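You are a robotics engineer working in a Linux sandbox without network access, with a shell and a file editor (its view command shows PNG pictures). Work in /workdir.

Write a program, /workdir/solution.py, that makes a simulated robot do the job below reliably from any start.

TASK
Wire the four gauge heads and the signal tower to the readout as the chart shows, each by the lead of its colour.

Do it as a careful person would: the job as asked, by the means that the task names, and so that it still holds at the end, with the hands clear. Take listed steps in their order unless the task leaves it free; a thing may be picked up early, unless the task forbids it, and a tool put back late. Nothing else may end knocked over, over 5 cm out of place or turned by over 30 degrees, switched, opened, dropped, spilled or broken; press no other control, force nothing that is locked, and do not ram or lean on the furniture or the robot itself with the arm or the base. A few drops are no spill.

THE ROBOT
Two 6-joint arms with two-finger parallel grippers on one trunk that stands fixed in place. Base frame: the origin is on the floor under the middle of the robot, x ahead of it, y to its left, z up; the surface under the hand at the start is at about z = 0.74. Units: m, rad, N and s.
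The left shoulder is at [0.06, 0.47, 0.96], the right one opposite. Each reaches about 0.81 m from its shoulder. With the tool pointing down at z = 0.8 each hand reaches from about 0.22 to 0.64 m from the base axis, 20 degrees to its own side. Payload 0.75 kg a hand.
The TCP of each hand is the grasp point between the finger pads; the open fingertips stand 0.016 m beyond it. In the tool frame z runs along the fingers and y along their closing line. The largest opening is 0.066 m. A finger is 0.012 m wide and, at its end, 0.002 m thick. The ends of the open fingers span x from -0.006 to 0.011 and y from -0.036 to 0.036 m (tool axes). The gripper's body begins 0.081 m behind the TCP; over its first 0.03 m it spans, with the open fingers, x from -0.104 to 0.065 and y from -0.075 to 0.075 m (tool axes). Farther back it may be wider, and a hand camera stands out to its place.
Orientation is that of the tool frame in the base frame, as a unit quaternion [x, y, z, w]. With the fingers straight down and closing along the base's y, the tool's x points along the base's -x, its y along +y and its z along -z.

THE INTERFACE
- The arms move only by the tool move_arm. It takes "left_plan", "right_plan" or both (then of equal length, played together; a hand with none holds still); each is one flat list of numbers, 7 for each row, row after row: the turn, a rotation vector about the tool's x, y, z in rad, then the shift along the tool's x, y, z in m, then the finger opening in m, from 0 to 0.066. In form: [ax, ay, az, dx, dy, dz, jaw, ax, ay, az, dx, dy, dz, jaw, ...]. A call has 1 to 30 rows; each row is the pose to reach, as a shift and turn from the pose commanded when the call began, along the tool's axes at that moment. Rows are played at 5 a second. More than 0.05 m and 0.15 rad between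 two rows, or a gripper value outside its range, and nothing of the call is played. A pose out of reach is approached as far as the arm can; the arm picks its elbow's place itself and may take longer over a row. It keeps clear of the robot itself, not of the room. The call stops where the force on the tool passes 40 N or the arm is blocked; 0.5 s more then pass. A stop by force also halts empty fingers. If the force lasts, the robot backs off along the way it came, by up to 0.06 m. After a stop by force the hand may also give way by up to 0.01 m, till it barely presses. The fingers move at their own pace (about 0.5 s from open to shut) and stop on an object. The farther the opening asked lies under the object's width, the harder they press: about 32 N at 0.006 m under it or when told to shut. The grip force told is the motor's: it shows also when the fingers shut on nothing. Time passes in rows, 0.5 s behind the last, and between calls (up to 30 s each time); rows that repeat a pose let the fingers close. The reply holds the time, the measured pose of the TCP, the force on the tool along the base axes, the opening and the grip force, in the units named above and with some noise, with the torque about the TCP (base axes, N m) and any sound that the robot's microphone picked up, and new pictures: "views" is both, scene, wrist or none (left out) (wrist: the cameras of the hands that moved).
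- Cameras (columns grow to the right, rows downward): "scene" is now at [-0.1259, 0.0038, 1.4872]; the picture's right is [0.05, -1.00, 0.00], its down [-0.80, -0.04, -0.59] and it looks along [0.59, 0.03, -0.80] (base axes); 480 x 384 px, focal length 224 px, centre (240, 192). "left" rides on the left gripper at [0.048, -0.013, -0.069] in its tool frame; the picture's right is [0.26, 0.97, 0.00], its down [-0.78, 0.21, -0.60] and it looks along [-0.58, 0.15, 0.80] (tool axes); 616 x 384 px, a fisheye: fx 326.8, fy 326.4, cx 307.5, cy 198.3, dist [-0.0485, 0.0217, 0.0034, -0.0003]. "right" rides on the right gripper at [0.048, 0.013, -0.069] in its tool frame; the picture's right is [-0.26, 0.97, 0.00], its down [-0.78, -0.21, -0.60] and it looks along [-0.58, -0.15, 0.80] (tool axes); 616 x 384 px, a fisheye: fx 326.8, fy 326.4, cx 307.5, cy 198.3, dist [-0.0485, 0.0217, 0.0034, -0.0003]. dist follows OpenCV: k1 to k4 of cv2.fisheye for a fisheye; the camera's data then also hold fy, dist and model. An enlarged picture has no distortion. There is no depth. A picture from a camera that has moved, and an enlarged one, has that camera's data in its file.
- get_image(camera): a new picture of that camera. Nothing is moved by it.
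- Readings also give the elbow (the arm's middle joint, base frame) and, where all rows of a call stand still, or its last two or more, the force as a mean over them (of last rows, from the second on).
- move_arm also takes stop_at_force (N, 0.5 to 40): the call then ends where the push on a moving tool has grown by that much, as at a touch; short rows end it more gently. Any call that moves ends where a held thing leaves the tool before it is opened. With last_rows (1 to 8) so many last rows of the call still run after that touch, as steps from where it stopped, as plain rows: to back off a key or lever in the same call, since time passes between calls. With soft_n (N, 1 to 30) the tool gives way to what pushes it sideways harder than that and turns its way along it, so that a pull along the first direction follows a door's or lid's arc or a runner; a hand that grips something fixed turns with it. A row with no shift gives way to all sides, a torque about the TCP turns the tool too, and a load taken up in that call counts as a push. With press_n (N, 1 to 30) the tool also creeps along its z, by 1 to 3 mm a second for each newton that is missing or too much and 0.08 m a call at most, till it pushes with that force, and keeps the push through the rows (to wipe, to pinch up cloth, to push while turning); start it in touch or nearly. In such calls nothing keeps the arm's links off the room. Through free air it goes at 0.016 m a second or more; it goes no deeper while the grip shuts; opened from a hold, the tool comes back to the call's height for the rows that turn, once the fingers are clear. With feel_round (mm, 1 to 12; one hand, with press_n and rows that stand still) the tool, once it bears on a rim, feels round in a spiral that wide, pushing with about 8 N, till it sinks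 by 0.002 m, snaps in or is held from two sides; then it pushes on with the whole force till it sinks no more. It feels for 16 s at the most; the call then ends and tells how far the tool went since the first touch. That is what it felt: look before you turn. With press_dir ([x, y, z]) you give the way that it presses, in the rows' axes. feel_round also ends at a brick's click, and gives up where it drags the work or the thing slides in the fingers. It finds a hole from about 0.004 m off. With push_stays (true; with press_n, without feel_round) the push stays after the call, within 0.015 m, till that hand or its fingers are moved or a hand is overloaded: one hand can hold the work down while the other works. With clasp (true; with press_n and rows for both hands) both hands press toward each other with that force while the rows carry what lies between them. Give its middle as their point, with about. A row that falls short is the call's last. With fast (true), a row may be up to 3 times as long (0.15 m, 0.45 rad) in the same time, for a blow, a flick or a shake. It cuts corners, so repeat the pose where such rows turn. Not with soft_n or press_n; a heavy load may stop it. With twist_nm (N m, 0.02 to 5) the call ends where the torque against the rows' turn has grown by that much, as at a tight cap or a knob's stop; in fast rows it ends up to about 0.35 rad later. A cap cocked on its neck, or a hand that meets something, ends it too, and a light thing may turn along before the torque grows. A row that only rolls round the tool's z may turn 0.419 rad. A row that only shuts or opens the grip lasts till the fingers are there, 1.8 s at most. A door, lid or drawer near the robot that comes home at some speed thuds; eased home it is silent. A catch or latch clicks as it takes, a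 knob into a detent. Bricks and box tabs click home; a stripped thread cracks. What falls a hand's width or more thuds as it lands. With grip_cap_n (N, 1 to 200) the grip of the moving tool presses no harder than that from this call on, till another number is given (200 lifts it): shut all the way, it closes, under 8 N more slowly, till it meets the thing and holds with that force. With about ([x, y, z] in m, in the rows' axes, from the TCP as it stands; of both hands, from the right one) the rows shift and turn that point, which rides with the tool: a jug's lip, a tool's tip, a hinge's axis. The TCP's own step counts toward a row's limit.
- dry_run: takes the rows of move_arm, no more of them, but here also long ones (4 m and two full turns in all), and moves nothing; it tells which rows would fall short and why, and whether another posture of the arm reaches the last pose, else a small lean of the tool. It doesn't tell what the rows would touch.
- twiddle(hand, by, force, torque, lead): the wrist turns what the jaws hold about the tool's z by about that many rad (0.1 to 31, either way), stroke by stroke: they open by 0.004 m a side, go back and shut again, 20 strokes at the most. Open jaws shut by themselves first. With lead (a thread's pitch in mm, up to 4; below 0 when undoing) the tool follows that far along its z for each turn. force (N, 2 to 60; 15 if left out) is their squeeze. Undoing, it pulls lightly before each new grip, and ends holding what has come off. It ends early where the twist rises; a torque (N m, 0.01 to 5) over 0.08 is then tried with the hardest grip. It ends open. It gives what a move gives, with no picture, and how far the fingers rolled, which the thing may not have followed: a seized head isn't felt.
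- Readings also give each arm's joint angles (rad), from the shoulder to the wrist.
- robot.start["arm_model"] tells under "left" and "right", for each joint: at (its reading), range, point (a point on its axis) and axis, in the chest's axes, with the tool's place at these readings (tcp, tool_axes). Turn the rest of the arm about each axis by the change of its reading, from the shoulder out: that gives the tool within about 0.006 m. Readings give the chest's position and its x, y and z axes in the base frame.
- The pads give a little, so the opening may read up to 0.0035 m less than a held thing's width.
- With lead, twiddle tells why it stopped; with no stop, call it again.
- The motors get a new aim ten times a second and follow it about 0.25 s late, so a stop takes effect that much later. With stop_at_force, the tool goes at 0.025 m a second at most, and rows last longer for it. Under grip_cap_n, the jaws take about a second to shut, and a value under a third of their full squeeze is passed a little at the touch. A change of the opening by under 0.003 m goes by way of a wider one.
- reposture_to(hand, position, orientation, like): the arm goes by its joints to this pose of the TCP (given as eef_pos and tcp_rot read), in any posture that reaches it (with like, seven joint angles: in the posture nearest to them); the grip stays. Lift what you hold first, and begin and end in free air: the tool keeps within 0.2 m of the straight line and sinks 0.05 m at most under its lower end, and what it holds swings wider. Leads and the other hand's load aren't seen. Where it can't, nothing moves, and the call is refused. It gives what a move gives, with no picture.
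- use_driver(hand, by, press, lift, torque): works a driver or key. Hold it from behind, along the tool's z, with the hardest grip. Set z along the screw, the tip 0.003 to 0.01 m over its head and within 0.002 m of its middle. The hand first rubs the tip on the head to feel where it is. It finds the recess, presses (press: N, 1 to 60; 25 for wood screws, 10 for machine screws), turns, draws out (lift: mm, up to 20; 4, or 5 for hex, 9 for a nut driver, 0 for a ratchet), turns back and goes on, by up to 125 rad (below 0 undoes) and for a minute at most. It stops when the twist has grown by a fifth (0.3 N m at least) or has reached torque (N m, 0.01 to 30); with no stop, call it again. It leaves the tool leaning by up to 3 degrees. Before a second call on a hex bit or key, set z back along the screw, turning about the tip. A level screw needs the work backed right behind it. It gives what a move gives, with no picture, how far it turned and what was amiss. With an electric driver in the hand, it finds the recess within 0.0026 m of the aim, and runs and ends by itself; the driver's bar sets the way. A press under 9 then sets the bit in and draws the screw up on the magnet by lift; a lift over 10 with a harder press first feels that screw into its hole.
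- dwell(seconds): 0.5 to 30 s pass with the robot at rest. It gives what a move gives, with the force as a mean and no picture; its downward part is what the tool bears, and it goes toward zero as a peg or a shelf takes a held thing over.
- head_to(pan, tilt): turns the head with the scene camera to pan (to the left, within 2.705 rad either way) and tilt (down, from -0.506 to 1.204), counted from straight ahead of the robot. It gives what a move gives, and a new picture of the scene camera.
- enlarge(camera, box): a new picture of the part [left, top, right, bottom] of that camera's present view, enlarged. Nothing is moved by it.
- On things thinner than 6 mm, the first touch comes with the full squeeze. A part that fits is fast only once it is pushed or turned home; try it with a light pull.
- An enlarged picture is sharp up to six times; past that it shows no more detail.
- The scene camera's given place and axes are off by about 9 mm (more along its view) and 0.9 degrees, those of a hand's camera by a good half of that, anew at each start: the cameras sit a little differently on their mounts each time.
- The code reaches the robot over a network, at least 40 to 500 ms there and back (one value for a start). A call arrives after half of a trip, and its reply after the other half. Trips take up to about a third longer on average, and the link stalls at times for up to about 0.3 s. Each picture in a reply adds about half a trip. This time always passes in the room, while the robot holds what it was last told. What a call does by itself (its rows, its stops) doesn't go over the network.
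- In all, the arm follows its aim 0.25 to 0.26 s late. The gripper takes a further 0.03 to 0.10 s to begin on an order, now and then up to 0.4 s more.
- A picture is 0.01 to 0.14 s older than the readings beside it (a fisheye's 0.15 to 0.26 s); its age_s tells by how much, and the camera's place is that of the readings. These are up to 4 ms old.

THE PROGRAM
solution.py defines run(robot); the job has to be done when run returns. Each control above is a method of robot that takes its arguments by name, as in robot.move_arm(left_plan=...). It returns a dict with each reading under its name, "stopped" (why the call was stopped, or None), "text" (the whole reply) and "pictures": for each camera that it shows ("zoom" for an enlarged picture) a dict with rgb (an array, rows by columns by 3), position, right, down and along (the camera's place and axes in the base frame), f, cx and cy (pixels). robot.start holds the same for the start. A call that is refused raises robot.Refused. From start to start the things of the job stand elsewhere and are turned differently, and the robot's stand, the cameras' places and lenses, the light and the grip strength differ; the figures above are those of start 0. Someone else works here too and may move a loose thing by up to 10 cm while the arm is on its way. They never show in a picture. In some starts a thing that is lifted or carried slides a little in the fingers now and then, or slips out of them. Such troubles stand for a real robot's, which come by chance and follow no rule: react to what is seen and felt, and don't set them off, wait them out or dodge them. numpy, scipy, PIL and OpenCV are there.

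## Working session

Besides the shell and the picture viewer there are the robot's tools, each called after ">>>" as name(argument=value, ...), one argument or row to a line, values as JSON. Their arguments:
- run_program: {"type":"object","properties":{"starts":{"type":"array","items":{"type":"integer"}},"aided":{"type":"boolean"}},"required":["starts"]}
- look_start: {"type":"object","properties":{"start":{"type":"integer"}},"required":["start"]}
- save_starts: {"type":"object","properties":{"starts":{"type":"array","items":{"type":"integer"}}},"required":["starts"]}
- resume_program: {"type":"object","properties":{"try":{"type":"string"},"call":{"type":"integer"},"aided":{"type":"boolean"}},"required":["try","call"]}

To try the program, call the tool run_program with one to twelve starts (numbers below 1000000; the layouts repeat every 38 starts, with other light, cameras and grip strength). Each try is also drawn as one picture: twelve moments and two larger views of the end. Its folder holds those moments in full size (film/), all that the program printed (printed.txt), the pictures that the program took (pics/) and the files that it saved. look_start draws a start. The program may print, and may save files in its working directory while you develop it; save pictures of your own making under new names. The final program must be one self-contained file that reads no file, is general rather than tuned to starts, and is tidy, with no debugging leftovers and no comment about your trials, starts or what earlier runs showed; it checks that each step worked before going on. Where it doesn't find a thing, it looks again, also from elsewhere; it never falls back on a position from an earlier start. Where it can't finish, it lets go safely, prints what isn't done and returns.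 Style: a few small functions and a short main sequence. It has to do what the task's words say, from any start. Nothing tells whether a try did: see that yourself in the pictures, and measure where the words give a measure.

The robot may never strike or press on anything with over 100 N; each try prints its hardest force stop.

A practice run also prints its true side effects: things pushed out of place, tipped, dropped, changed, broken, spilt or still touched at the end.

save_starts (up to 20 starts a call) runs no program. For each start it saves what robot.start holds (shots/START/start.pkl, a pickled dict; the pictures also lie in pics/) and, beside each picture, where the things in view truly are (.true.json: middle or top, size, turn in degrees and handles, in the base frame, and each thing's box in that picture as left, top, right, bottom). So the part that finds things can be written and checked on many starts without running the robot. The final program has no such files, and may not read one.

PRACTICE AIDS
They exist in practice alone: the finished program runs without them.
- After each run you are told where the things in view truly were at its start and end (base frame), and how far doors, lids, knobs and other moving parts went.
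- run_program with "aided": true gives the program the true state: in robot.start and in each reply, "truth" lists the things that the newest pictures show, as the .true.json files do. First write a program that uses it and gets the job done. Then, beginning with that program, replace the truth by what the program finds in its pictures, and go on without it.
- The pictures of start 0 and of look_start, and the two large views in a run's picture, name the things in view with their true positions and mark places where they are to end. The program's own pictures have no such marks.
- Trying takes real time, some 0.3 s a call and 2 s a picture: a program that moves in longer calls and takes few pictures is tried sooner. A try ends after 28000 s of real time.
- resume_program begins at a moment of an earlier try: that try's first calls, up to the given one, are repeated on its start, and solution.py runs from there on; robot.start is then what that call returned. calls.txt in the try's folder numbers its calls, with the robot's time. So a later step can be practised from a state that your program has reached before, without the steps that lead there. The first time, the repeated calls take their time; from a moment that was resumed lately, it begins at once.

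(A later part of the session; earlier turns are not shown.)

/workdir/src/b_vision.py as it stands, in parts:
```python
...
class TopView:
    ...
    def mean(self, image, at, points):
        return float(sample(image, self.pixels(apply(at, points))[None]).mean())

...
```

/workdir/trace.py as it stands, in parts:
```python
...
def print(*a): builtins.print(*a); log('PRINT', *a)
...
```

```bash
cd /workdir && cat mv.sh seg.sh; grep -nE "MOVE|ENTER|HOME|PRINT|SHOVE" runs/027_start26/out.txt | cut -c1-200 | sed -n 1,70p
```

```text
#!/bin/bash
# one line per move
grep -E 'SURVEY|MOVE|HOME|SHOVE|ENTER False|PRINT' $1/out.txt | sed -E 's/ +/ /g' | awk '$2=="SURVEY"{printf "\n%s %s d%s p%s",$1,substr($3,1,4),$5,$7} $2=="MOVE"{printf " %s %s %s %s,%s>%s,%s %s c%s t%s",substr($3,1,1),$4,$18,int(substr($5,2)),int($6),int(substr($19,2)),int($20),$23,$(NF-4),$NF} $2=="SHOVE"{printf " shove %s",$3} $2=="ENTER"{printf " miss"} $2=="HOME"{printf " %s/%s",$12,$13} $2=="PRINT"{$1=$2=$3=$4=""; printf " !%s",substr($0,5,60)} END{print ""}'
#!/bin/bash
awk -F'[][]' -v a=$2 -v b=$3 '$2>=a && $2<=b' $1/out.txt | grep -v "TEXT move_arm \['stops so far[^']*'\]$" | sed -E 's/ +/ /g; s/\[ /[/g; s/ hand in plug/ hip/' | cut -c1-${4:-170}
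43:[63] SHOVE red (502.6 -302.6 770.0 y-2.3 r0.0 t-0.0) -> (478.3 -307.8 770.0 y-24.8 r0.0 t-0.0) 2 steps (-5.0 0.0 -10.0 y-0.0 r0.0 t-0.0) trouble blue 0.0>0.0 yellow 0.0>0.0 green 0.0>0.0 black 32.1
67:[93] SHOVE red (480.2 -303.1 770.0 y-25.3 r0.0 t-0.0) -> (500.9 -318.8 770.0 y-17.8 r0.0 t-0.0) 2 steps (-5.0 0.0 -10.0 y-0.0 r0.0 t-0.0) trouble blue 0.0>0.0 yellow 0.0>0.0 green 0.0>0.0 black 23.
90:[122] SHOVE black (631.9 -285.3 770.0 y-32.5 r0.0 t-0.0) -> (674.9 -270.9 770.0 y-47.5 r0.0 t-0.0) 2 steps (1.6 0.9 -11.0 y30.0 r0.0 t36.0) trouble blue 0.0>0.0 yellow 0.0>0.0 green 0.0>0.0 black 2
108:[138] PRINT Looking again: a head in the way did not follow the hand.
114:[151] SHOVE black (641.1 -235.2 770.0 y-46.0 r0.0 t-0.0) -> (664.1 -278.9 770.0 y-53.5 r0.0 t-0.0) 4 steps (1.6 0.9 -11.0 y30.0 r0.0 t36.0) trouble blue 0.0>0.0 yellow 0.0>0.0 green 0.0>0.0 black 
149:[190] MOVE right black (387.3 -193.8 747.3 y92.6 r0.0 t-0.0) grip (-20.0 0.0 -4.4 y-0.0 r0.0 t23.0) connect (500.5 -71.8 770.0 y-10.8 r0.0 t-0.0) costs 0.7 0.0 0.0 tangle 0.00
168:[207]   ENTER True (-9.5 -0.2 -0.2 y0.0 r-0.2 t-0.2)
171:[208]   HOME black 1 right (-0.7 -0.5 -0.2 y0.1 r-0.8 t-0.2) True 1 [-11.8, -3.1, 3.2]
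177:[221] MOVE right black (454.8 -191.0 747.3 y27.2 r0.0 t-0.0) grip (-21.0 0.0 -4.4 y-0.0 r0.0 t15.0) connect (661.7 -278.3 770.0 y-52.4 r8.0 t-0.0) costs 2.6 0.4 1.1 tangle 0.02
196:[238]   ENTER False (-13.7 -0.2 1.3 y-0.4 r8.0 t-0.4)
206:[245]   ENTER False (-13.2 -0.7 0.5 y-0.1 r7.8 t-0.4)
216:[252]   ENTER False (-13.2 -0.6 0.2 y0.0 r8.2 t-0.2)
226:[259]   ENTER False (-16.7 3.9 1.3 y0.7 r8.1 t-0.2)
236:[266]   ENTER False (-15.2 0.6 -0.2 y-0.0 r7.9 t-0.4)
246:[273]   ENTER False (-16.0 4.7 -1.1 y0.5 r8.1 t-0.4)
248:[274] PRINT Looking again: the black plug did not find its socket.
255:[288] MOVE right black (425.3 -197.1 747.3 y176.7 r0.0 t-0.0) grip (-8.0 -0.0 -4.4 y180.0 r0.0 t23.0) hand_over (400.0 -270.0 747.3 y90.0 r0.0 t-0.0) costs 5.9 1.0 0.0 tangle 0.01
266:[298] PRINT Looking again: the black plug sits badly between the fingers.
273:[312] MOVE right black (421.8 -191.2 747.3 y162.7 r0.0 t-0.0) grip (-9.0 -0.0 -4.4 y180.0 r0.0 t29.0) hand_over (400.0 -270.0 747.3 y90.0 r0.0 t-0.0) costs 9.6 1.3 0.5 tangle 0.00
289:[336] MOVE right black (413.1 -291.6 747.3 y-76.5 r0.0 t-0.0) grip (-21.0 0.0 -4.4 y-0.0 r0.0 t15.0) connect (661.9 -278.2 770.0 y-51.6 r8.0 t-0.0) costs 4.3 0.4 1.3 tangle 0.01
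308:[353]   ENTER False (-14.6 1.1 1.3 y0.4 r7.6 t-0.3)
318:[360]   ENTER False (-15.3 1.4 2.5 y0.7 r7.6 t0.0)
328:[367]   ENTER False (-12.5 -1.0 0.5 y0.3 r7.9 t-0.2)
338:[374]   ENTER False (-14.8 0.5 0.7 y0.2 r7.6 t-0.3)
348:[381]   ENTER False (-15.5 0.8 -3.1 y0.8 r7.8 t-0.7)
358:[388]   ENTER False (-15.6 3.3 -1.1 y0.6 r8.1 t-0.2)
360:[389] PRINT Looking again: the black plug did not find its socket.
367:[403] MOVE right black (406.3 -247.1 742.3 y-70.5 r0.0 t-0.0) grip (-20.0 0.0 -4.4 y-0.0 r0.0 t23.0) tug (389.7 -199.9 747.3 y-70.5 r0.0 t-0.0) costs 5.9 0.0 0.0 tangle 0.00
382:[426] MOVE right black (404.6 -244.2 747.3 y-74.2 r0.0 t-0.0) grip (-20.0 0.0 -4.4 y-0.0 r0.0 t23.0) connect (662.0 -278.2 770.0 y-51.6 r8.0 t0.0) costs 5.5 0.0 2.5 tangle 0.00
401:[443]   ENTER False (-16.5 2.0 0.4 y0.3 r8.0 t-0.2)
411:[450]   ENTER False (-16.5 2.5 1.7 y0.5 r7.9 t-0.5)
421:[457]   ENTER False (-17.0 3.6 4.6 y0.8 r8.4 t-0.3)
431:[464]   ENTER False (-18.2 3.9 1.8 y1.0 r8.1 t-0.1)
442:[471]   ENTER False (-17.4 3.1 -2.0 y0.9 r7.9 t-0.3)
452:[478]   ENTER False (-16.6 4.6 0.3 y0.5 r8.1 t-0.5)
454:[479] PRINT Looking again: the black plug did not find its socket.
461:[493] MOVE right green (310.6 -195.8 747.3 y96.0 r0.0 t-0.0) grip (-20.0 0.0 -4.4 y-0.0 r0.0 t23.0) connect (509.1 -26.5 770.0 y-10.8 r0.0 t-0.0) costs 1.1 0.0 0.0 tangle 0.00
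480:[510]   ENTER True (-9.7 -0.1 -0.6 y0.3 r-0.2 t-0.4)
484:[512]   HOME green 1 right (-0.2 -0.6 -0.7 y0.6 r-0.9 t-0.3) True 2 [-11.9, -2.1, 1.8]
490:[525] MOVE right green (243.1 -202.1 747.3 y144.0 r0.0 t-0.0) grip (-20.0 0.0 -4.4 y-0.0 r0.0 t23.0) connect (482.2 -191.7 770.0 y-6.1 r0.0 t-0.0) costs 3.5 0.0 0.0 tangle 0.10
509:[542]   ENTER True (-9.1 0.6 -0.3 y0.2 r-0.0 t-0.3)
513:[544]   HOME green 2 right (0.5 0.1 -0.5 y0.4 r-0.2 t-0.4) True 2 [-13.4, -1.5, 3.0]
519:[557] SHOVE black (662.0 -278.2 770.0 y-51.7 r0.0 t-0.0) -> (674.0 -277.5 770.0 y-51.7 r0.0 t-0.0) 2 steps (1.6 0.9 -11.0 y30.0 r0.0 t36.0) trouble blue 0.0>0.0 yellow 0.0>0.0 green 0.0>0.0 black 
543:[587] MOVE left yellow (396.7 188.6 747.3 y-87.7 r0.0 t-0.0) grip (-20.0 0.0 -4.4 y-0.0 r0.0 t23.0) connect (535.0 109.0 770.0 y-10.8 r0.0 t-0.0) costs 1.3 0.0 0.0 tangle 0.03
562:[604]   ENTER True (-7.6 -0.3 0.2 y-0.1 r-0.0 t-0.4)
566:[606]   HOME yellow 1 left (0.1 0.1 -0.1 y-0.3 r0.0 t-0.3) True 2 [-12.9, 3.9, 1.5]
572:[619] MOVE left yellow (441.1 189.9 747.3 y-92.1 r16.0 t-0.0) grip (-20.0 0.0 -4.4 y-0.0 r0.0 t23.0) connect (493.5 228.8 770.0 y16.5 r0.0 t-0.0) costs 1.1 0.4 0.0 tangle 0.03
591:[636]   ENTER True (-8.1 -0.0 0.1 y0.2 r0.2 t-0.1)
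595:[638]   HOME yellow 2 left (0.4 0.4 -0.6 y-0.1 r0.6 t-0.1) True 2 [-10.1, -0.7, 1.0]
601:[651] MOVE left red (393.5 90.8 747.3 y72.4 r0.0 t-0.0) grip (-20.0 0.0 -4.4 y-0.0 r0.0 t23.0) connect (517.8 18.7 770.0 y-10.8 r0.0 t-0.0) costs 3.6 0.0 0.0 tangle 0.19
620:[668]   ENTER False (-12.0 -0.9 -2.6 y0.4 r0.2 t-0.9)
630:[675]   ENTER True (-8.5 -0.4 -0.1 y0.5 r0.1 t-0.3)
633:[676]   HOME red 1 left (0.1 -0.2 -0.2 y0.5 r0.4 t-0.3) True 1 [-10.4, 3.8, 3.1]
639:[689] MOVE right red (435.3 77.4 747.3 y75.1 r0.0 t-0.0) grip (-20.0 0.0 -4.4 y-0.0 r0.0 t23.0) connect (502.7 -318.1 770.0 y-18.4 r0.0 t-0.0) costs 1.7 0.0 0.0 tangle 0.01
658:[706]   ENTER True (-9.2 -0.2 -0.2 y-0.2 r0.2 t-0.4)
663:[709]   HOME red 2 right (0.9 -0.5 -0.5 y-0.4 r0.5 t-0.5) True 3 [-10.5, 4.0, 1.2]
669:[722] MOVE right blue (368.5 -61.1 747.3 y114.0 r0.0 t-0.0) grip (-19.0 0.0 -4.4 y-0.0 r0.0 t29.0) connect (526.4 63.8 770.0 y-11.9 r24.0 t-0.0) costs 2.6 0.3 1.4 tangle 0.00
692:[742]   ENTER False (-11.9 -0.1 -2.5 y-0.4 r23.2 t-0.6)
702:[749]   ENTER False (-13.2 1.3 1.9 y-0.4 r24.0 t-0.9)
712:[756]   ENTER False (-13.6 -0.2 1.7 y0.1 r23.8 t-0.6)
722:[763]   ENTER False (-11.5 1.3 2.4 y-0.1 r23.6 t-0.5)
732:[770]   ENTER True (-9.2 1.0 -0.4 y-0.0 r24.0 t-0.2)
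737:[774]   HOME blue 1 right (1.0 1.1 -0.2 y0.5 r23.4 t0.1) True 4 [2.3, 6.4, 2.4]
739:[775] PRINT Looking again: the right arm fell short (stopped in row 3 (right hand): the arm was blocked; the commanded pose is now the measured one).
746:[790] MOVE left blue (430.2 5.2 742.3 y20.0 r0.0 t-0.0) grip (-20.0 0.0 -4.4 y-0.0 r0.0 t23.0) tug (345.6 -25.5 747.3 y20.0 r0.0 t-0.0) costs 5.3 0.0 0.0 tangle 0.45
762:[813] MOVE left blue (351.9 13.2 747.3 y70.6 r-8.0 t0.0) grip (-20.0 0.0 -4.4 y-0.0 r0.0 t23.0) connect (461.2 18.8 770.0 y12.7 r0.0 t-0.0) costs 1.3 0.1 0.0 tangle 0.02
781:[830]   ENTER True (-9.9 0.0 -0.0 y0.1 r0.1 t-0.4)
786:[833]   HOME blue 1 left (1.2 0.7 -0.7 y0.0 r0.4 t-0.0) True 3 [-14.8, 1.5, 2.0]
792:[846] MOVE right blue (346.1 -94.5 747.3 y92.0 r0.0 t-0.0) grip (-20.0 0.0 -4.4 y-0.0 r0.0 t23.0) hand_over (340.0 150.0 747.3 y90.0 r-8.0 t-0.0) costs 8.3 0.0 1.0 tangle 0.32
803:[857] PRINT Looking again: the right arm fell short (stopped in row 12 (right hand): the force on the tool passed its limit at 46 N (the readings are from after the stop); the commanded pose is no
```

```bash
cd /workdir && ./seg.sh runs/027_start26 764 790 230; echo; ./seg.sh runs/027_start26 221 246 200
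```

```text
[764] go r 1 (486.1 75.4 765.8 y-12.8 r24.0 t36.7) err [-1.7 0.4 -3.9] F [4.1, 8.1, -3.4] 0.0135 
[765] plug v184_blue.jpg (500.1 69.3 767.6 y-11.9 r23.7 t-0.0) d (0.1 -0.1 -0.1 y-0.2 r-0.0 t-0.1) f 0.73 hip (-16.8 0.6 -6.5 y-0.7 r0.0 t37.2)
[765] ring1 v185_ring.jpg (528.8 63.5 771.2 y-12.7 r0.0 t-0.0) d (0.6 0.2 -0.3 y-1.0 r0.0 t-0.0) f 0.50
[766] go r 1 (489.7 75.1 764.3 y-13.5 r24.0 t36.8) err [-1. -1.8 0.7] F [-3.9, -6.6, 1.2] 0.0135 
[767] plug v186_blue.jpg (504.4 66.7 770.7 y-12.7 r23.5 t-0.3) d (0.1 0.1 -0.1 y0.2 r0.0 t-0.2) f 0.70 hip (-16.8 0.5 -6.5 y-0.9 r0.0 t37.3)
[767] ring1 v187_ring.jpg (529.4 63.9 771.8 y-12.3 r0.0 t-0.0) d (0.5 0.5 0.6 y0.4 r0.0 t-0.0) f 0.31
[768] go r 1 (493.5 74.2 764.3 y-13.8 r24.0 t36.9) err [-0.1 -1.1 0.5] F [-3.6, -6.3, 1.3] 0.0135 
[769] go r 1 (497.4 73.3 764.3 y-13.8 r24.0 t36.9) err [-0.4 -0.2 -0.9] F [-4.3, -8.3, 2.4] 0.0135 
[770] go r 6 (508.1 70.9 764.3 y-13.8 r24.0 t36.9) err [-3.8 2.4 0.8] F [-5.7, -8.4, 3.7] 0.0135 
[770] ENTER True (-9.2 1.0 -0.4 y-0.0 r24.0 t-0.2)
[771] go r 2 (513.3 71.2 765.2 y-13.8 r24.0 t36.8) err [-4.4 0.7 0.4] F [-12.4, -7.2, -4.3] 0.0135 push 7
[772] go r 2 (513.3 71.2 765.2 y-13.8 r24.0 t36.8) err [-3.4 0.1 0.5] F [-12.3, -3.2, -3.6] 0.0135 push 10
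[773] go r 2 (513.3 71.2 765.2 y-13.8 r24.0 t36.8) err [-1.1 -0.7 0.7] F [-9.7, 3.1, -6.3] 0.0135 push 12
[774] TEXT move_arm ['heard: snap', 'stopped in row 3 (right hand): the arm was blocked; the commanded pose is now the measured one']
[774] HOME blue 1 right (1.0 1.1 -0.2 y0.5 r23.4 t0.1) True 4 [2.3, 6.4, 2.4]
[775] go r 2 (486.8 76.3 765.5 y-13.8 r24.0 t36.9) err [15.1 -10.9 1.6] F [15.4, 16.6, -8.4] 0.0138 
[775] PRINT Looking again: the right arm fell short (stopped in row 3 (right hand): the arm was blocked; the commanded pose is now the measured one).
[776] TEXT move_arm ['stopped in row 14 (right hand): the held thing left the tool; the commanded pose is now the measured one']
[777] go r 1 (428.4 -3.6 787.0 y35.1 r-2.4 t17.5) err [1. 1. -0.2] F [-2.6, -4.9, 1.8] 0.0 
[779] go r 2 (420.5 -7.2 820.5 y35.3 r-2.4 t18.0) err [3.8 -1. -9.9] F [3.8, 4.7, -2.3] 0.0161 
[780] go r 15 (280.0 -500.0 1030.0 y0.0 r-0.0 t0.0) err [1.5 0.4 -6. ] F [2.1, -1.1, -0.5] 0.0161 
[790] SURVEY v188_survey.jpg done 7 plugs 2 t 2231
[790] HEADS black (672.4 -277.8 770.0 y-52.3 r0.0 t-0.0) 0.78; red (501.7 -318.8 770.8 y-18.0 r0.0 t-0.0) 0.68;
[790] MOVE left blue (430.2 5.2 742.3 y20.0 r0.0 t-0.0) grip (-20.0 0.0 -4.4 y-0.0 r0.0 t23.0) tug (345.6 -25.5 747.3 y20.0 r0.0 t-0.0) costs 5.3 0.0 0.0 tangle 0.45

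[221] SURVEY v014_survey.jpg done 1 plugs 9 t 1114
[221] HEADS black (661.7 -278.3 770.0 y-52.4 r0.0 t-0.0) 0.79; red (502.7 -318.1 770.0 y-18.5 r0.0 t-0.0) 0.70;
[221] MOVE right black (454.8 -191.0 747.3 y27.2 r0.0 t-0.0) grip (-21.0 0.0 -4.4 y-0.0 r0.0 t15.0) connect (661.7 -278.3 770.0 y-52.4 r8.0 t-0.0) costs 2.6 0.4 1.1 tangle 0.02
[222] go r 12 (436.1 -200.5 787.9 y27.2 r0.0 t15.0) err [3.8 1.3 2.2] F [1.1, -0.2, 1.7] 0.0296 
[223] go r 1 (436.1 -200.5 773.0 y27.2 r0.0 t15.0) err [-0. 1. 1.3] F [0.7, 0.5, 1.4] 0.0296 
[224] plug v015_black.jpg (454.6 -189.1 746.1 y27.8 r0.0 t-1.8) d (0.6 1.7 -1.3 y0.7 r0.0 t-1.8) f 0.72 hip (-22.1 -0.6 27.5 y-0.5 r0.2 t17.0)
[225] go r 1 (436.0 -199.0 759.7 y27.8 r0.0 t15.0) err [-0.3 -1.1 -0.4] F [-1.5, -1.7, 1.2] 0.0296 
[226] plug v016_black.jpg (454.4 -189.4 747.1 y28.5 r-0.0 t2.3) d (-0.3 -0.2 1.0 y0.6 r-0.0 t2.3) f 0.78 hip (-21.0 -0.5 13.0 y-0.7 r-0.0 t12.7)
[227] go r 1 (435.9 -199.4 751.7 y28.5 r0.0 t15.0) err [-0.1 -0.5 -0.2] F [-2.5, -1.8, 1.3] 0.0296 
[228] go r 1 (435.9 -199.4 742.7 y28.5 r0.0 t15.0) err [0. 0.1 -0. ] F [0.4, 1.7, 3.0] 0.0296 
[230] go r 3 (435.9 -199.4 782.7 y28.5 r0.0 t15.0) err [-3.2 -2.4 -7.9] F [-0.2, 0.5, -2.2] 0.0135 
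[231] plug v017_black.jpg (451.1 -192.4 780.1 y28.6 r-0.3 t0.1) d (-0.4 -0.6 1.4 y-0.3 r0.0 t1.5) f 0.63 hip (-20.7 0.5 -5.3 y0.3 r0.0 t13.5)
[232] go r 22 (633.6 -239.8 764.8 y-52.1 r8.0 t13.6) err [1.1 2.3 2.4] F [1.1, 0.6, 1.2] 0.0135 
[233] plug v018_black.jpg (645.3 -253.3 773.1 y-53.1 r8.2 t-5.7) d (-1.7 0.3 0.8 y-0.5 r-0.0 t-5.3) f 0.51 hip (-18.3 0.1 -7.8 y0.8 r-0.0 t18.9)
[233] ring2 v019_ring.jpg (660.7 -280.7 771.1 y-52.4 r0.0 t-0.0) d (1.3 -2.2 1.1 y-0.0 r0.0 t-0.0) f 1.00
[234] go r 1 (635.4 -246.8 764.0 y-51.6 r8.0 t19.0) err [-3.8 -0.3 -9.6] F [8.0, 2.8, -2.3] 0.0135 
[235] plug v020_black.jpg (641.0 -261.8 762.8 y-53.6 r7.1 t-1.5) d (-1.0 -0.5 0.8 y-1.3 r-0.0 t-0.9) f 0.58 hip (-17.1 0.2 -8.9 y2.1 r-0.1 t19.8)
[235] ring2 v021_ring.jpg (660.8 -281.0 771.3 y-52.2 r0.0 t-0.0) d (0.3 -0.1 0.2 y0.2 r0.0 t-0.0) f 0.69
[236] go r 1 (638.7 -251.1 763.1 y-50.1 r7.9 t20.1) err [-2.7 2.4 -4.9] F [6.5, 2.5, -2.1] 0.0135 
[237] go r 1 (641.2 -254.3 763.1 y-50.1 r7.9 t20.1) err [-0.8 -0.8 0.3] F [2.0, 0.8, -2.4] 0.0135 
[238] go r 6 (647.9 -263.0 763.1 y-50.1 r7.9 t20.1) err [-5. 7.3 0.8] F [-13.2, -4.2, 1.6] 0.0135 
[238] ENTER False (-13.7 -0.2 1.3 y-0.4 r8.0 t-0.4)
[239] go r 1 (634.9 -245.2 762.5 y-50.1 r7.9 t20.1) err [-1.1 1. -3.3] F [8.2, 4.1, -3.1] 0.0135 
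[240] plug v022_black.jpg (643.3 -258.4 767.8 y-52.1 r7.5 t-0.9) d (-0.1 -0.0 -0.2 y-0.1 r-0.0 t-0.9) f 0.56 hip (-16.9 0.1 -9.0 y2.2 r-0.1 t20.6)
[240] ring2 v023_ring.jpg (661.3 -280.4 772.2 y-52.3 r0.0 t-0.0) d (-0.2 0.7 0.9 y-0.1 r0.0 t-0.0) f 0.94
[241] go r 1 (636.9 -247.5 763.9 y-50.1 r7.9 t20.9) err [-1.4 2. -3. ] F [7.7, 3.3, -1.5] 0.0135 
[242] plug v024_black.jpg (644.9 -259.8 769.6 y-52.1 r7.8 t-0.7) d (-0.0 -0.0 -0.1 y-0.1 r-0.0 t-0.2) f 0.55 hip (-16.8 0.2 -9.0 y2.3 r-0.1 t20.8)
[242] ring2 v025_ring.jpg (661.1 -280.5 772.0 y-52.6 r0.0 t-0.0) d (0.0 -0.2 -0.2 y-0.3 r0.0 t-0.0) f 0.90
[243] go r 1 (639.4 -250.8 763.8 y-50.3 r7.9 t21.1) err [0.7 1.2 3.8] F [2.9, 0.7, -0.9] 0.0135 
[244] go r 1 (641.8 -254.0 763.8 y-50.3 r7.9 t21.1) err [0.3 1.3 0.8] F [-6.8, -3.5, 1.1] 0.0135 
[245] go r 6 (648.5 -262.7 763.8 y-50.3 r7.9 t21.1) err [-5.1 6.5 0. ] F [-11.0, -4.1, 1.5] 0.0135 
[245] ENTER False (-13.2 -0.7 0.5 y-0.1 r7.8 t-0.4)
[246] go r 1 (635.6 -244.9 763.2 y-50.3 r7.9 t21.1) err [-0.9 -0.1 -2.9] F [8.5, 3.5, -2.2] 0.0135 
```

```bash
cd /workdir && cat > an12.py <<'E'
import re,glob,numpy as np,sys
rows=[]
for f in sorted(glob.glob('runs/0*/out.txt')):
    if f[5:8]<(sys.argv[1] if len(sys.argv)>1 else '018'): continue
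    cur=None
    for l in open(f):
        if ' MOVE ' in l and ' connect ' in l:
            side=l.split()[2]; p=[float(x) for x in re.findall(r'-?\d+\.\d+',l.split(' connect ')[1])[:6]]
            sg=1 if side=='left' else -1
            rel=p[3]-np.degrees(np.arctan2(p[1]-470*sg,p[0]-60)); cur=[f[5:-8],side,rel*sg,p,0,l.split()[3]]
        elif 'ENTER' in l and cur:
            v=[float(x) for x in re.findall(r'-?\d+\.\d+',l)]
            sg=1 if cur[1]=='left' else -1
            rows.append((cur[2],cur[4],'True' in l,v[0]+13,v[1]*sg,v[2],cur[0],cur[3][4],cur[5])); cur[4]+=1
for lo,hi in ((-90,-15),(-15,0),(0,15),(15,30),(30,40),(40,50),(50,58),(58,66),(66,120)):
    r=[x for x in rows if lo<=x[0]<hi]; f=[x for x in r if x[1]==0]; m=[x for x in r if not x[2]]; g=[x for x in r if x[2]]
    if r: print(lo,hi,'first %d/%d'%(sum(x[2] for x in f),len(f)),'all %d/%d'%(len(g),len(r)),'ok depth %.1f y %.1f z %.1f'%tuple(np.mean([x[3:6] for x in g],0)) if g else '','miss depth',np.round(np.percentile([x[3] for x in m],(10,50,90)),1) if m else '','y',np.round(np.percentile([x[4] for x in m],(10,50,90)),1) if m else '','z',np.round(np.percentile([x[5] for x in m],(10,50,90)),1) if m else '')
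E
python3 an12.py
```

```text
-90 -15 first 6/6 all 6/6 ok depth 6.1 y 0.0 z -0.1 miss depth  y  z 
-15 0 first 9/10 all 10/11 ok depth 5.9 y -0.0 z -0.1 miss depth [0.2 0.2 0.2] y [-1.3 -1.3 -1.3] z [-4.8 -4.8 -4.8]
0 15 first 23/25 all 25/30 ok depth 5.5 y -0.3 z -0.5 miss depth [-0.8 -0.4  0.9] y [-3.1 -2.2  0.1] z [-6.5 -4.5 -1.7]
15 30 first 80/89 all 89/101 ok depth 5.6 y -0.1 z -0.1 miss depth [-0.4  1.3  1.7] y [-3.3 -1.1  1.8] z [-4.9 -3.9 -1.6]
30 40 first 94/110 all 108/135 ok depth 5.0 y -0.1 z -0.2 miss depth [-0.1  1.   1.9] y [-4.4 -3.2 -0.7] z [-4.  -1.8 -1.2]
40 50 first 97/111 all 109/147 ok depth 4.4 y -0.2 z -0.2 miss depth [0.2 1.  2.3] y [-6.8 -3.  -0.4] z [-3.4 -0.9  2.7]
50 58 first 21/32 all 32/54 ok depth 3.8 y -0.1 z -0.2 miss depth [0.2 1.9 2.7] y [-4.4 -1.8 -0.3] z [-1.6 -0.4  1.5]
58 66 first 3/7 all 5/22 ok depth 3.3 y -0.2 z -0.0 miss depth [-0.   1.5  2.5] y [-1.9 -0.2  0.2] z [-1.1  0.3  2.1]
66 120 first 1/19 all 2/109 ok depth 3.5 y 0.2 z 0.0 miss depth [-2.9  0.5  1.9] y [-3.8 -1.4  0.3] z [-1.   1.1  4.2]
```

```bash
cd /workdir && ./seg.sh runs/027_start26 253 266 140 | grep -v ring2 | cut -c1-120; ./seg.sh runs/027_start26 437 457 140 | grep -v ring2 | cut -c1-120
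```

```text
[253] go r 1 (635.3 -244.9 762.9 y-50.2 r7.8 t22.2) err [-0.8 -0.3 -2.8] F [7.1, 2.5, -2.7] 0.0135 
[254] plug v030_black.jpg (643.6 -259.0 769.0 y-52.4 r7.7 t-0.5) d (0.1 0.0 -0.2 y0.1 r0.0 t-0.5) f 0.51 hip (-16.4 0.1 
[255] go r 1 (637.4 -247.8 765.1 y-50.1 r7.8 t22.6) err [-1.4 -0.7 -2.2] F [-0.5, 0.4, -2.8] 0.0135 
[256] plug v032_black.jpg (644.8 -262.3 772.0 y-52.7 r7.6 t-0.4) d (-0.2 -0.1 0.1 y-0.1 r-0.0 t-0.1) f 0.56 hip (-16.2 0
[257] go r 1 (640.3 -251.3 765.9 y-50.2 r7.8 t22.8) err [1.1 -0.2 1.7] F [-6.9, -3.5, 0.6] 0.0135 
[258] go r 1 (642.8 -254.5 765.9 y-50.2 r7.8 t22.8) err [1.2 2. 1.8] F [-4.9, -1.7, 0.9] 0.0135 
[259] go r 6 (649.4 -263.2 765.9 y-50.2 r7.8 t22.8) err [-3.7 11.9 -0.6] F [-2.2, 1.4, 0.9] 0.0135 
[259] ENTER False (-16.7 3.9 1.3 y0.7 r8.1 t-0.2)
[260] go r 1 (636.5 -245.4 763.9 y-50.2 r7.8 t22.8) err [0.6 -0.6 -1.3] F [8.9, 3.8, -2.3] 0.0135 
[261] plug v034_black.jpg (645.7 -259.7 771.9 y-52.8 r8.0 t-0.2) d (-0.1 0.0 0.1 y-0.0 r-0.0 t-0.1) f 0.53 hip (-16.0 0.
[262] go r 1 (637.0 -248.5 761.1 y-50.1 r7.8 t22.9) err [-0.2 0.4 -1.4] F [7.9, 3.4, -2.5] 0.0135 
[263] plug v036_black.jpg (645.5 -261.8 768.8 y-52.6 r8.1 t-0.2) d (0.1 0.0 -0.1 y0.1 r-0.0 t0.0) f 0.56 hip (-16.1 0.1 
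[264] go r 1 (639.6 -251.4 761.3 y-50.0 r7.8 t22.8) err [1.4 -0.4 0.8] F [-6.3, -2.6, 1.7] 0.0135 
[265] go r 1 (642.1 -254.6 761.3 y-50.0 r7.8 t22.8) err [0. 0.8 1.3] F [2.0, 0.7, -0.3] 0.0135 
[266] go r 6 (648.8 -263.3 761.3 y-50.0 r7.8 t22.8) err [-5.4 8.8 1.1] F [-13.1, -4.2, 3.8] 0.0135 
[266] ENTER False (-15.2 0.6 -0.2 y-0.0 r7.9 t-0.4)
[437] go r 15 (633.5 -240.2 765.1 y-50.8 r8.0 t21.5) err [-0.5 2.9 2.5] F [0.7, 1.0, 0.9] 0.0135 
[438] plug v084_black.jpg (642.3 -251.5 774.3 y-53.1 r7.9 t-6.0) d (-3.6 -0.1 1.9 y-1.9 r-0.1 t-5.5) f 0.52 hip (-16.1 0
[439] go r 1 (637.4 -248.2 764.0 y-49.7 r7.8 t27.3) err [-0.1 0.7 0.5] F [4.7, 1.9, 0.2] 0.0135 
[440] plug v086_black.jpg (646.0 -260.9 772.9 y-52.3 r7.8 t-0.6) d (-0.2 -0.0 -0.0 y-0.1 r-0.0 t-0.3) f 0.56 hip (-15.8 
[441] go r 1 (640.1 -251.6 764.1 y-49.8 r7.8 t27.5) err [-2. 2.1 -2.6] F [1.8, 1.4, 0.3] 0.0135 
[442] go r 1 (642.5 -254.8 764.1 y-49.8 r7.8 t27.5) err [-1. -0.3 0.9] F [-5.7, -3.4, 0.5] 0.0135 
[443] go r 6 (649.2 -263.5 764.1 y-49.8 r7.8 t27.5) err [-5. 10.6 -0.1] F [-8.0, -1.6, 1.8] 0.0135 
[443] ENTER False (-16.5 2.0 0.4 y0.3 r8.0 t-0.2)
[444] go r 1 (636.3 -245.7 763.5 y-49.8 r7.8 t27.5) err [-2.2 -1.1 -8. ] F [7.0, 4.3, -2.3] 0.0135 
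[445] plug v088_black.jpg (642.6 -260.0 764.1 y-52.8 r7.3 t-0.2) d (-0.2 0.1 0.1 y0.1 r-0.0 t0.0) f 0.53 hip (-15.7 0.2 
[446] go r 1 (637.2 -248.1 764.3 y-49.6 r7.8 t27.5) err [-3.2 -1.3 -10.4] F [6.5, 4.4, -3.2] 0.0135 
[447] plug v090_black.jpg (642.5 -262.6 762.6 y-52.5 r7.0 t-0.1) d (0.0 -0.1 0.0 y-0.1 r0.0 t0.1) f 0.56 hip (-15.7 0.2 
[448] go r 1 (639.9 -251.9 764.2 y-49.3 r7.8 t27.4) err [-0.9 -0.9 -4.1] F [2.5, 1.5, -2.1] 0.0135 
[449] go r 1 (642.4 -255.1 764.2 y-49.3 r7.8 t27.4) err [-2.1 -0.2 -3.1] F [0.3, 1.0, -3.0] 0.0135 
[450] go r 6 (649.1 -263.7 764.2 y-49.3 r7.8 t27.4) err [-4.8 10.9 1.2] F [-9.3, -1.2, 0.6] 0.0135 
[450] ENTER False (-16.5 2.5 1.7 y0.5 r7.9 t-0.5)
[451] go r 1 (636.1 -246.0 763.6 y-49.3 r7.8 t27.4) err [2. 0.7 -2. ] F [7.1, 4.7, -2.7] 0.0135 
[452] plug v092_black.jpg (646.7 -258.4 770.4 y-51.9 r7.8 t0.1) d (-0.0 0.1 0.0 y0.1 r0.0 t-0.1) f 0.52 hip (-15.6 0.2 -
[453] go r 1 (636.8 -249.4 764.0 y-49.8 r7.8 t27.5) err [-0.2 0.4 -2.3] F [6.8, 2.8, -2.0] 0.0135 
[454] plug v094_black.jpg (644.7 -261.9 770.7 y-52.4 r7.8 t0.2) d (-0.4 -0.1 0.3 y-0.2 r-0.0 t-0.1) f 0.53 hip (-15.3 0.
[455] go r 1 (639.4 -253.1 763.6 y-49.6 r7.8 t27.6) err [-0.2 0.8 -0.4] F [8.0, 4.5, -2.5] 0.0135 
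[456] go r 1 (641.8 -256.3 763.6 y-49.6 r7.8 t27.6) err [0.8 1.1 1.6] F [-2.8, -2.0, -0.4] 0.0135 
[457] go r 6 (648.5 -265.0 763.6 y-49.6 r7.8 t27.6) err [-3.1 12.9 4.2] F [-8.8, -2.5, 1.0] 0.0135 
[457] ENTER False (-17.0 3.6 4.6 y0.8 r8.4 t-0.3)
```

```bash
cd /workdir && cat > an13.py <<'E'
import re,glob,numpy as np,sys,collections
rows=[];homes=[]
for f in sorted(glob.glob('runs/0*/out.txt')):
    if f[5:8]<(sys.argv[1] if len(sys.argv)>1 else '018'): continue
    cur=None
    for l in open(f):
        if ' MOVE ' in l and ' connect ' in l:
            side=l.split()[2]; p=[float(x) for x in re.findall(r'-?\d+\.\d+',l.split(' connect ')[1])[:6]]
            sg=1 if side=='left' else -1
            rel=p[3]-np.degrees(np.arctan2(p[1]-470*sg,p[0]-60)); cur=[f[5:-8],side,np.hypot(p[1]-470*sg,p[0]-60)*np.sin(np.radians(rel*sg)),p,0,l.split()[3]]
        elif 'ENTER' in l and cur:
            rows.append((cur[2],cur[4],'True' in l)); cur[4]+=1
        elif ' HOME ' in l and cur:
            m=re.search(r'(True|False) (\d+)',l); homes.append((cur[2],m[1]=='True',int(m[2]),cur[0]))
        elif 'blocked' in l and 'TEXT' in l: print(f,l[:100],cur and cur[2])
for lo,hi in ((-900,100),(100,300),(300,400),(400,450),(450,500),(500,550),(550,600),(600,900)):
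    r=[x for x in rows if lo<=x[0]<hi]; f=[x for x in r if x[1]==0]; h=[x for x in homes if lo<=x[0]<hi]
    print(lo,hi,'first %d/%d'%(sum(x[2] for x in f),len(f)),sorted(collections.Counter(x[2] for x in h if x[1]).items()),[(x[2],x[3]) for x in h if not x[1]])
E
python3 an13.py
```

```text
runs/020_start18/out.txt [78] TEXT move_arm ['stopped in row 3 (right hand): the arm was blocked; the commanded pose is now t None
runs/020_start18/out.txt [101] TEXT move_arm ['stopped in row 3 (right hand): the arm was blocked; the commanded pose is now  None
runs/020_start18/out.txt [124] TEXT move_arm ['stopped in row 3 (right hand): the arm was blocked (hand on something outside) None
runs/020_start18/out.txt [147] TEXT move_arm ['stopped in row 3 (right hand): the arm was blocked; the commanded pose is now  None
runs/020_start18/out.txt [170] TEXT move_arm ['stopped in row 3 (right hand): the arm was blocked; the commanded pose is now  None
runs/020_start18/out.txt [193] TEXT move_arm ['stopped in row 3 (right hand): the arm was blocked; the commanded pose is now  None
runs/020_start18/out.txt [216] TEXT move_arm ['stopped in row 3 (right hand): the arm was blocked (hand on something outside) None
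runs/020_start18/out.txt [239] TEXT move_arm ['stopped in row 3 (right hand): the arm was blocked (hand on something outside) None
runs/020_start3/out.txt [107] TEXT move_arm ['stopped in row 3 (right hand): the arm was blocked (hand on something outside) None
runs/022_start18/out.txt [16] TEXT move_arm ['stopped in row 3 (right hand): the arm was blocked (hand on something outside); None
runs/022_start18/out.txt [41] TEXT move_arm ['stopped in row 3 (right hand): the arm was blocked (hand on something outside); None
runs/022_start18/out.txt [66] TEXT move_arm ['stopped in row 3 (right hand): the arm was blocked (hand on something outside); None
runs/023_start18/out.txt [113] TEXT move_arm ['stopped in row 3 (right hand): the arm was blocked (hand on something outside) None
runs/023_start19/out.txt [84] TEXT move_arm ['stopped in row 3 (right hand): the arm was blocked (hand on something outside); None
runs/023_start21/out.txt [852] TEXT move_arm ['stopped in row 18 (right hand): the arm was blocked; the commanded pose is now 383.31435637703413
runs/023_start8/out.txt [138] TEXT move_arm ['stopped in row 3 (right hand): the arm was blocked (hand on something outside) None
runs/027_start26/out.txt [774] TEXT move_arm ['heard: snap', 'stopped in row 3 (right hand): the arm was blocked; the command 618.5017283163173
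-900 100 first 33/35 [(1, 23), (2, 9), (3, 2)] [(7, '023_start19')]
100 300 first 112/126 [(1, 80), (2, 32), (3, 11), (4, 1), (5, 1)] [(3, '027_start11')]
300 400 first 88/106 [(1, 49), (2, 40), (3, 9), (6, 1)] [(7, '023_start19'), (1, '024_start13'), (7, '026_start26'), (6, '026_start26'), (7, '026_start26')]
400 450 first 48/53 [(1, 18), (2, 22), (3, 9), (4, 2), (5, 1)] [(4, '024_start15')]
450 500 first 39/49 [(1, 21), (2, 13), (3, 4), (4, 2)] [(1, '023_start21'), (1, '023_start21'), (3, '023_start21'), (1, '024_start0'), (1, '026_start21'), (1, '027_start21')]
500 550 first 10/23 [(1, 4), (2, 6), (3, 6), (4, 1)] []
550 600 first 4/12 [(2, 1), (3, 2), (4, 1)] []
600 900 first 0/5 [(4, 1)] []
```

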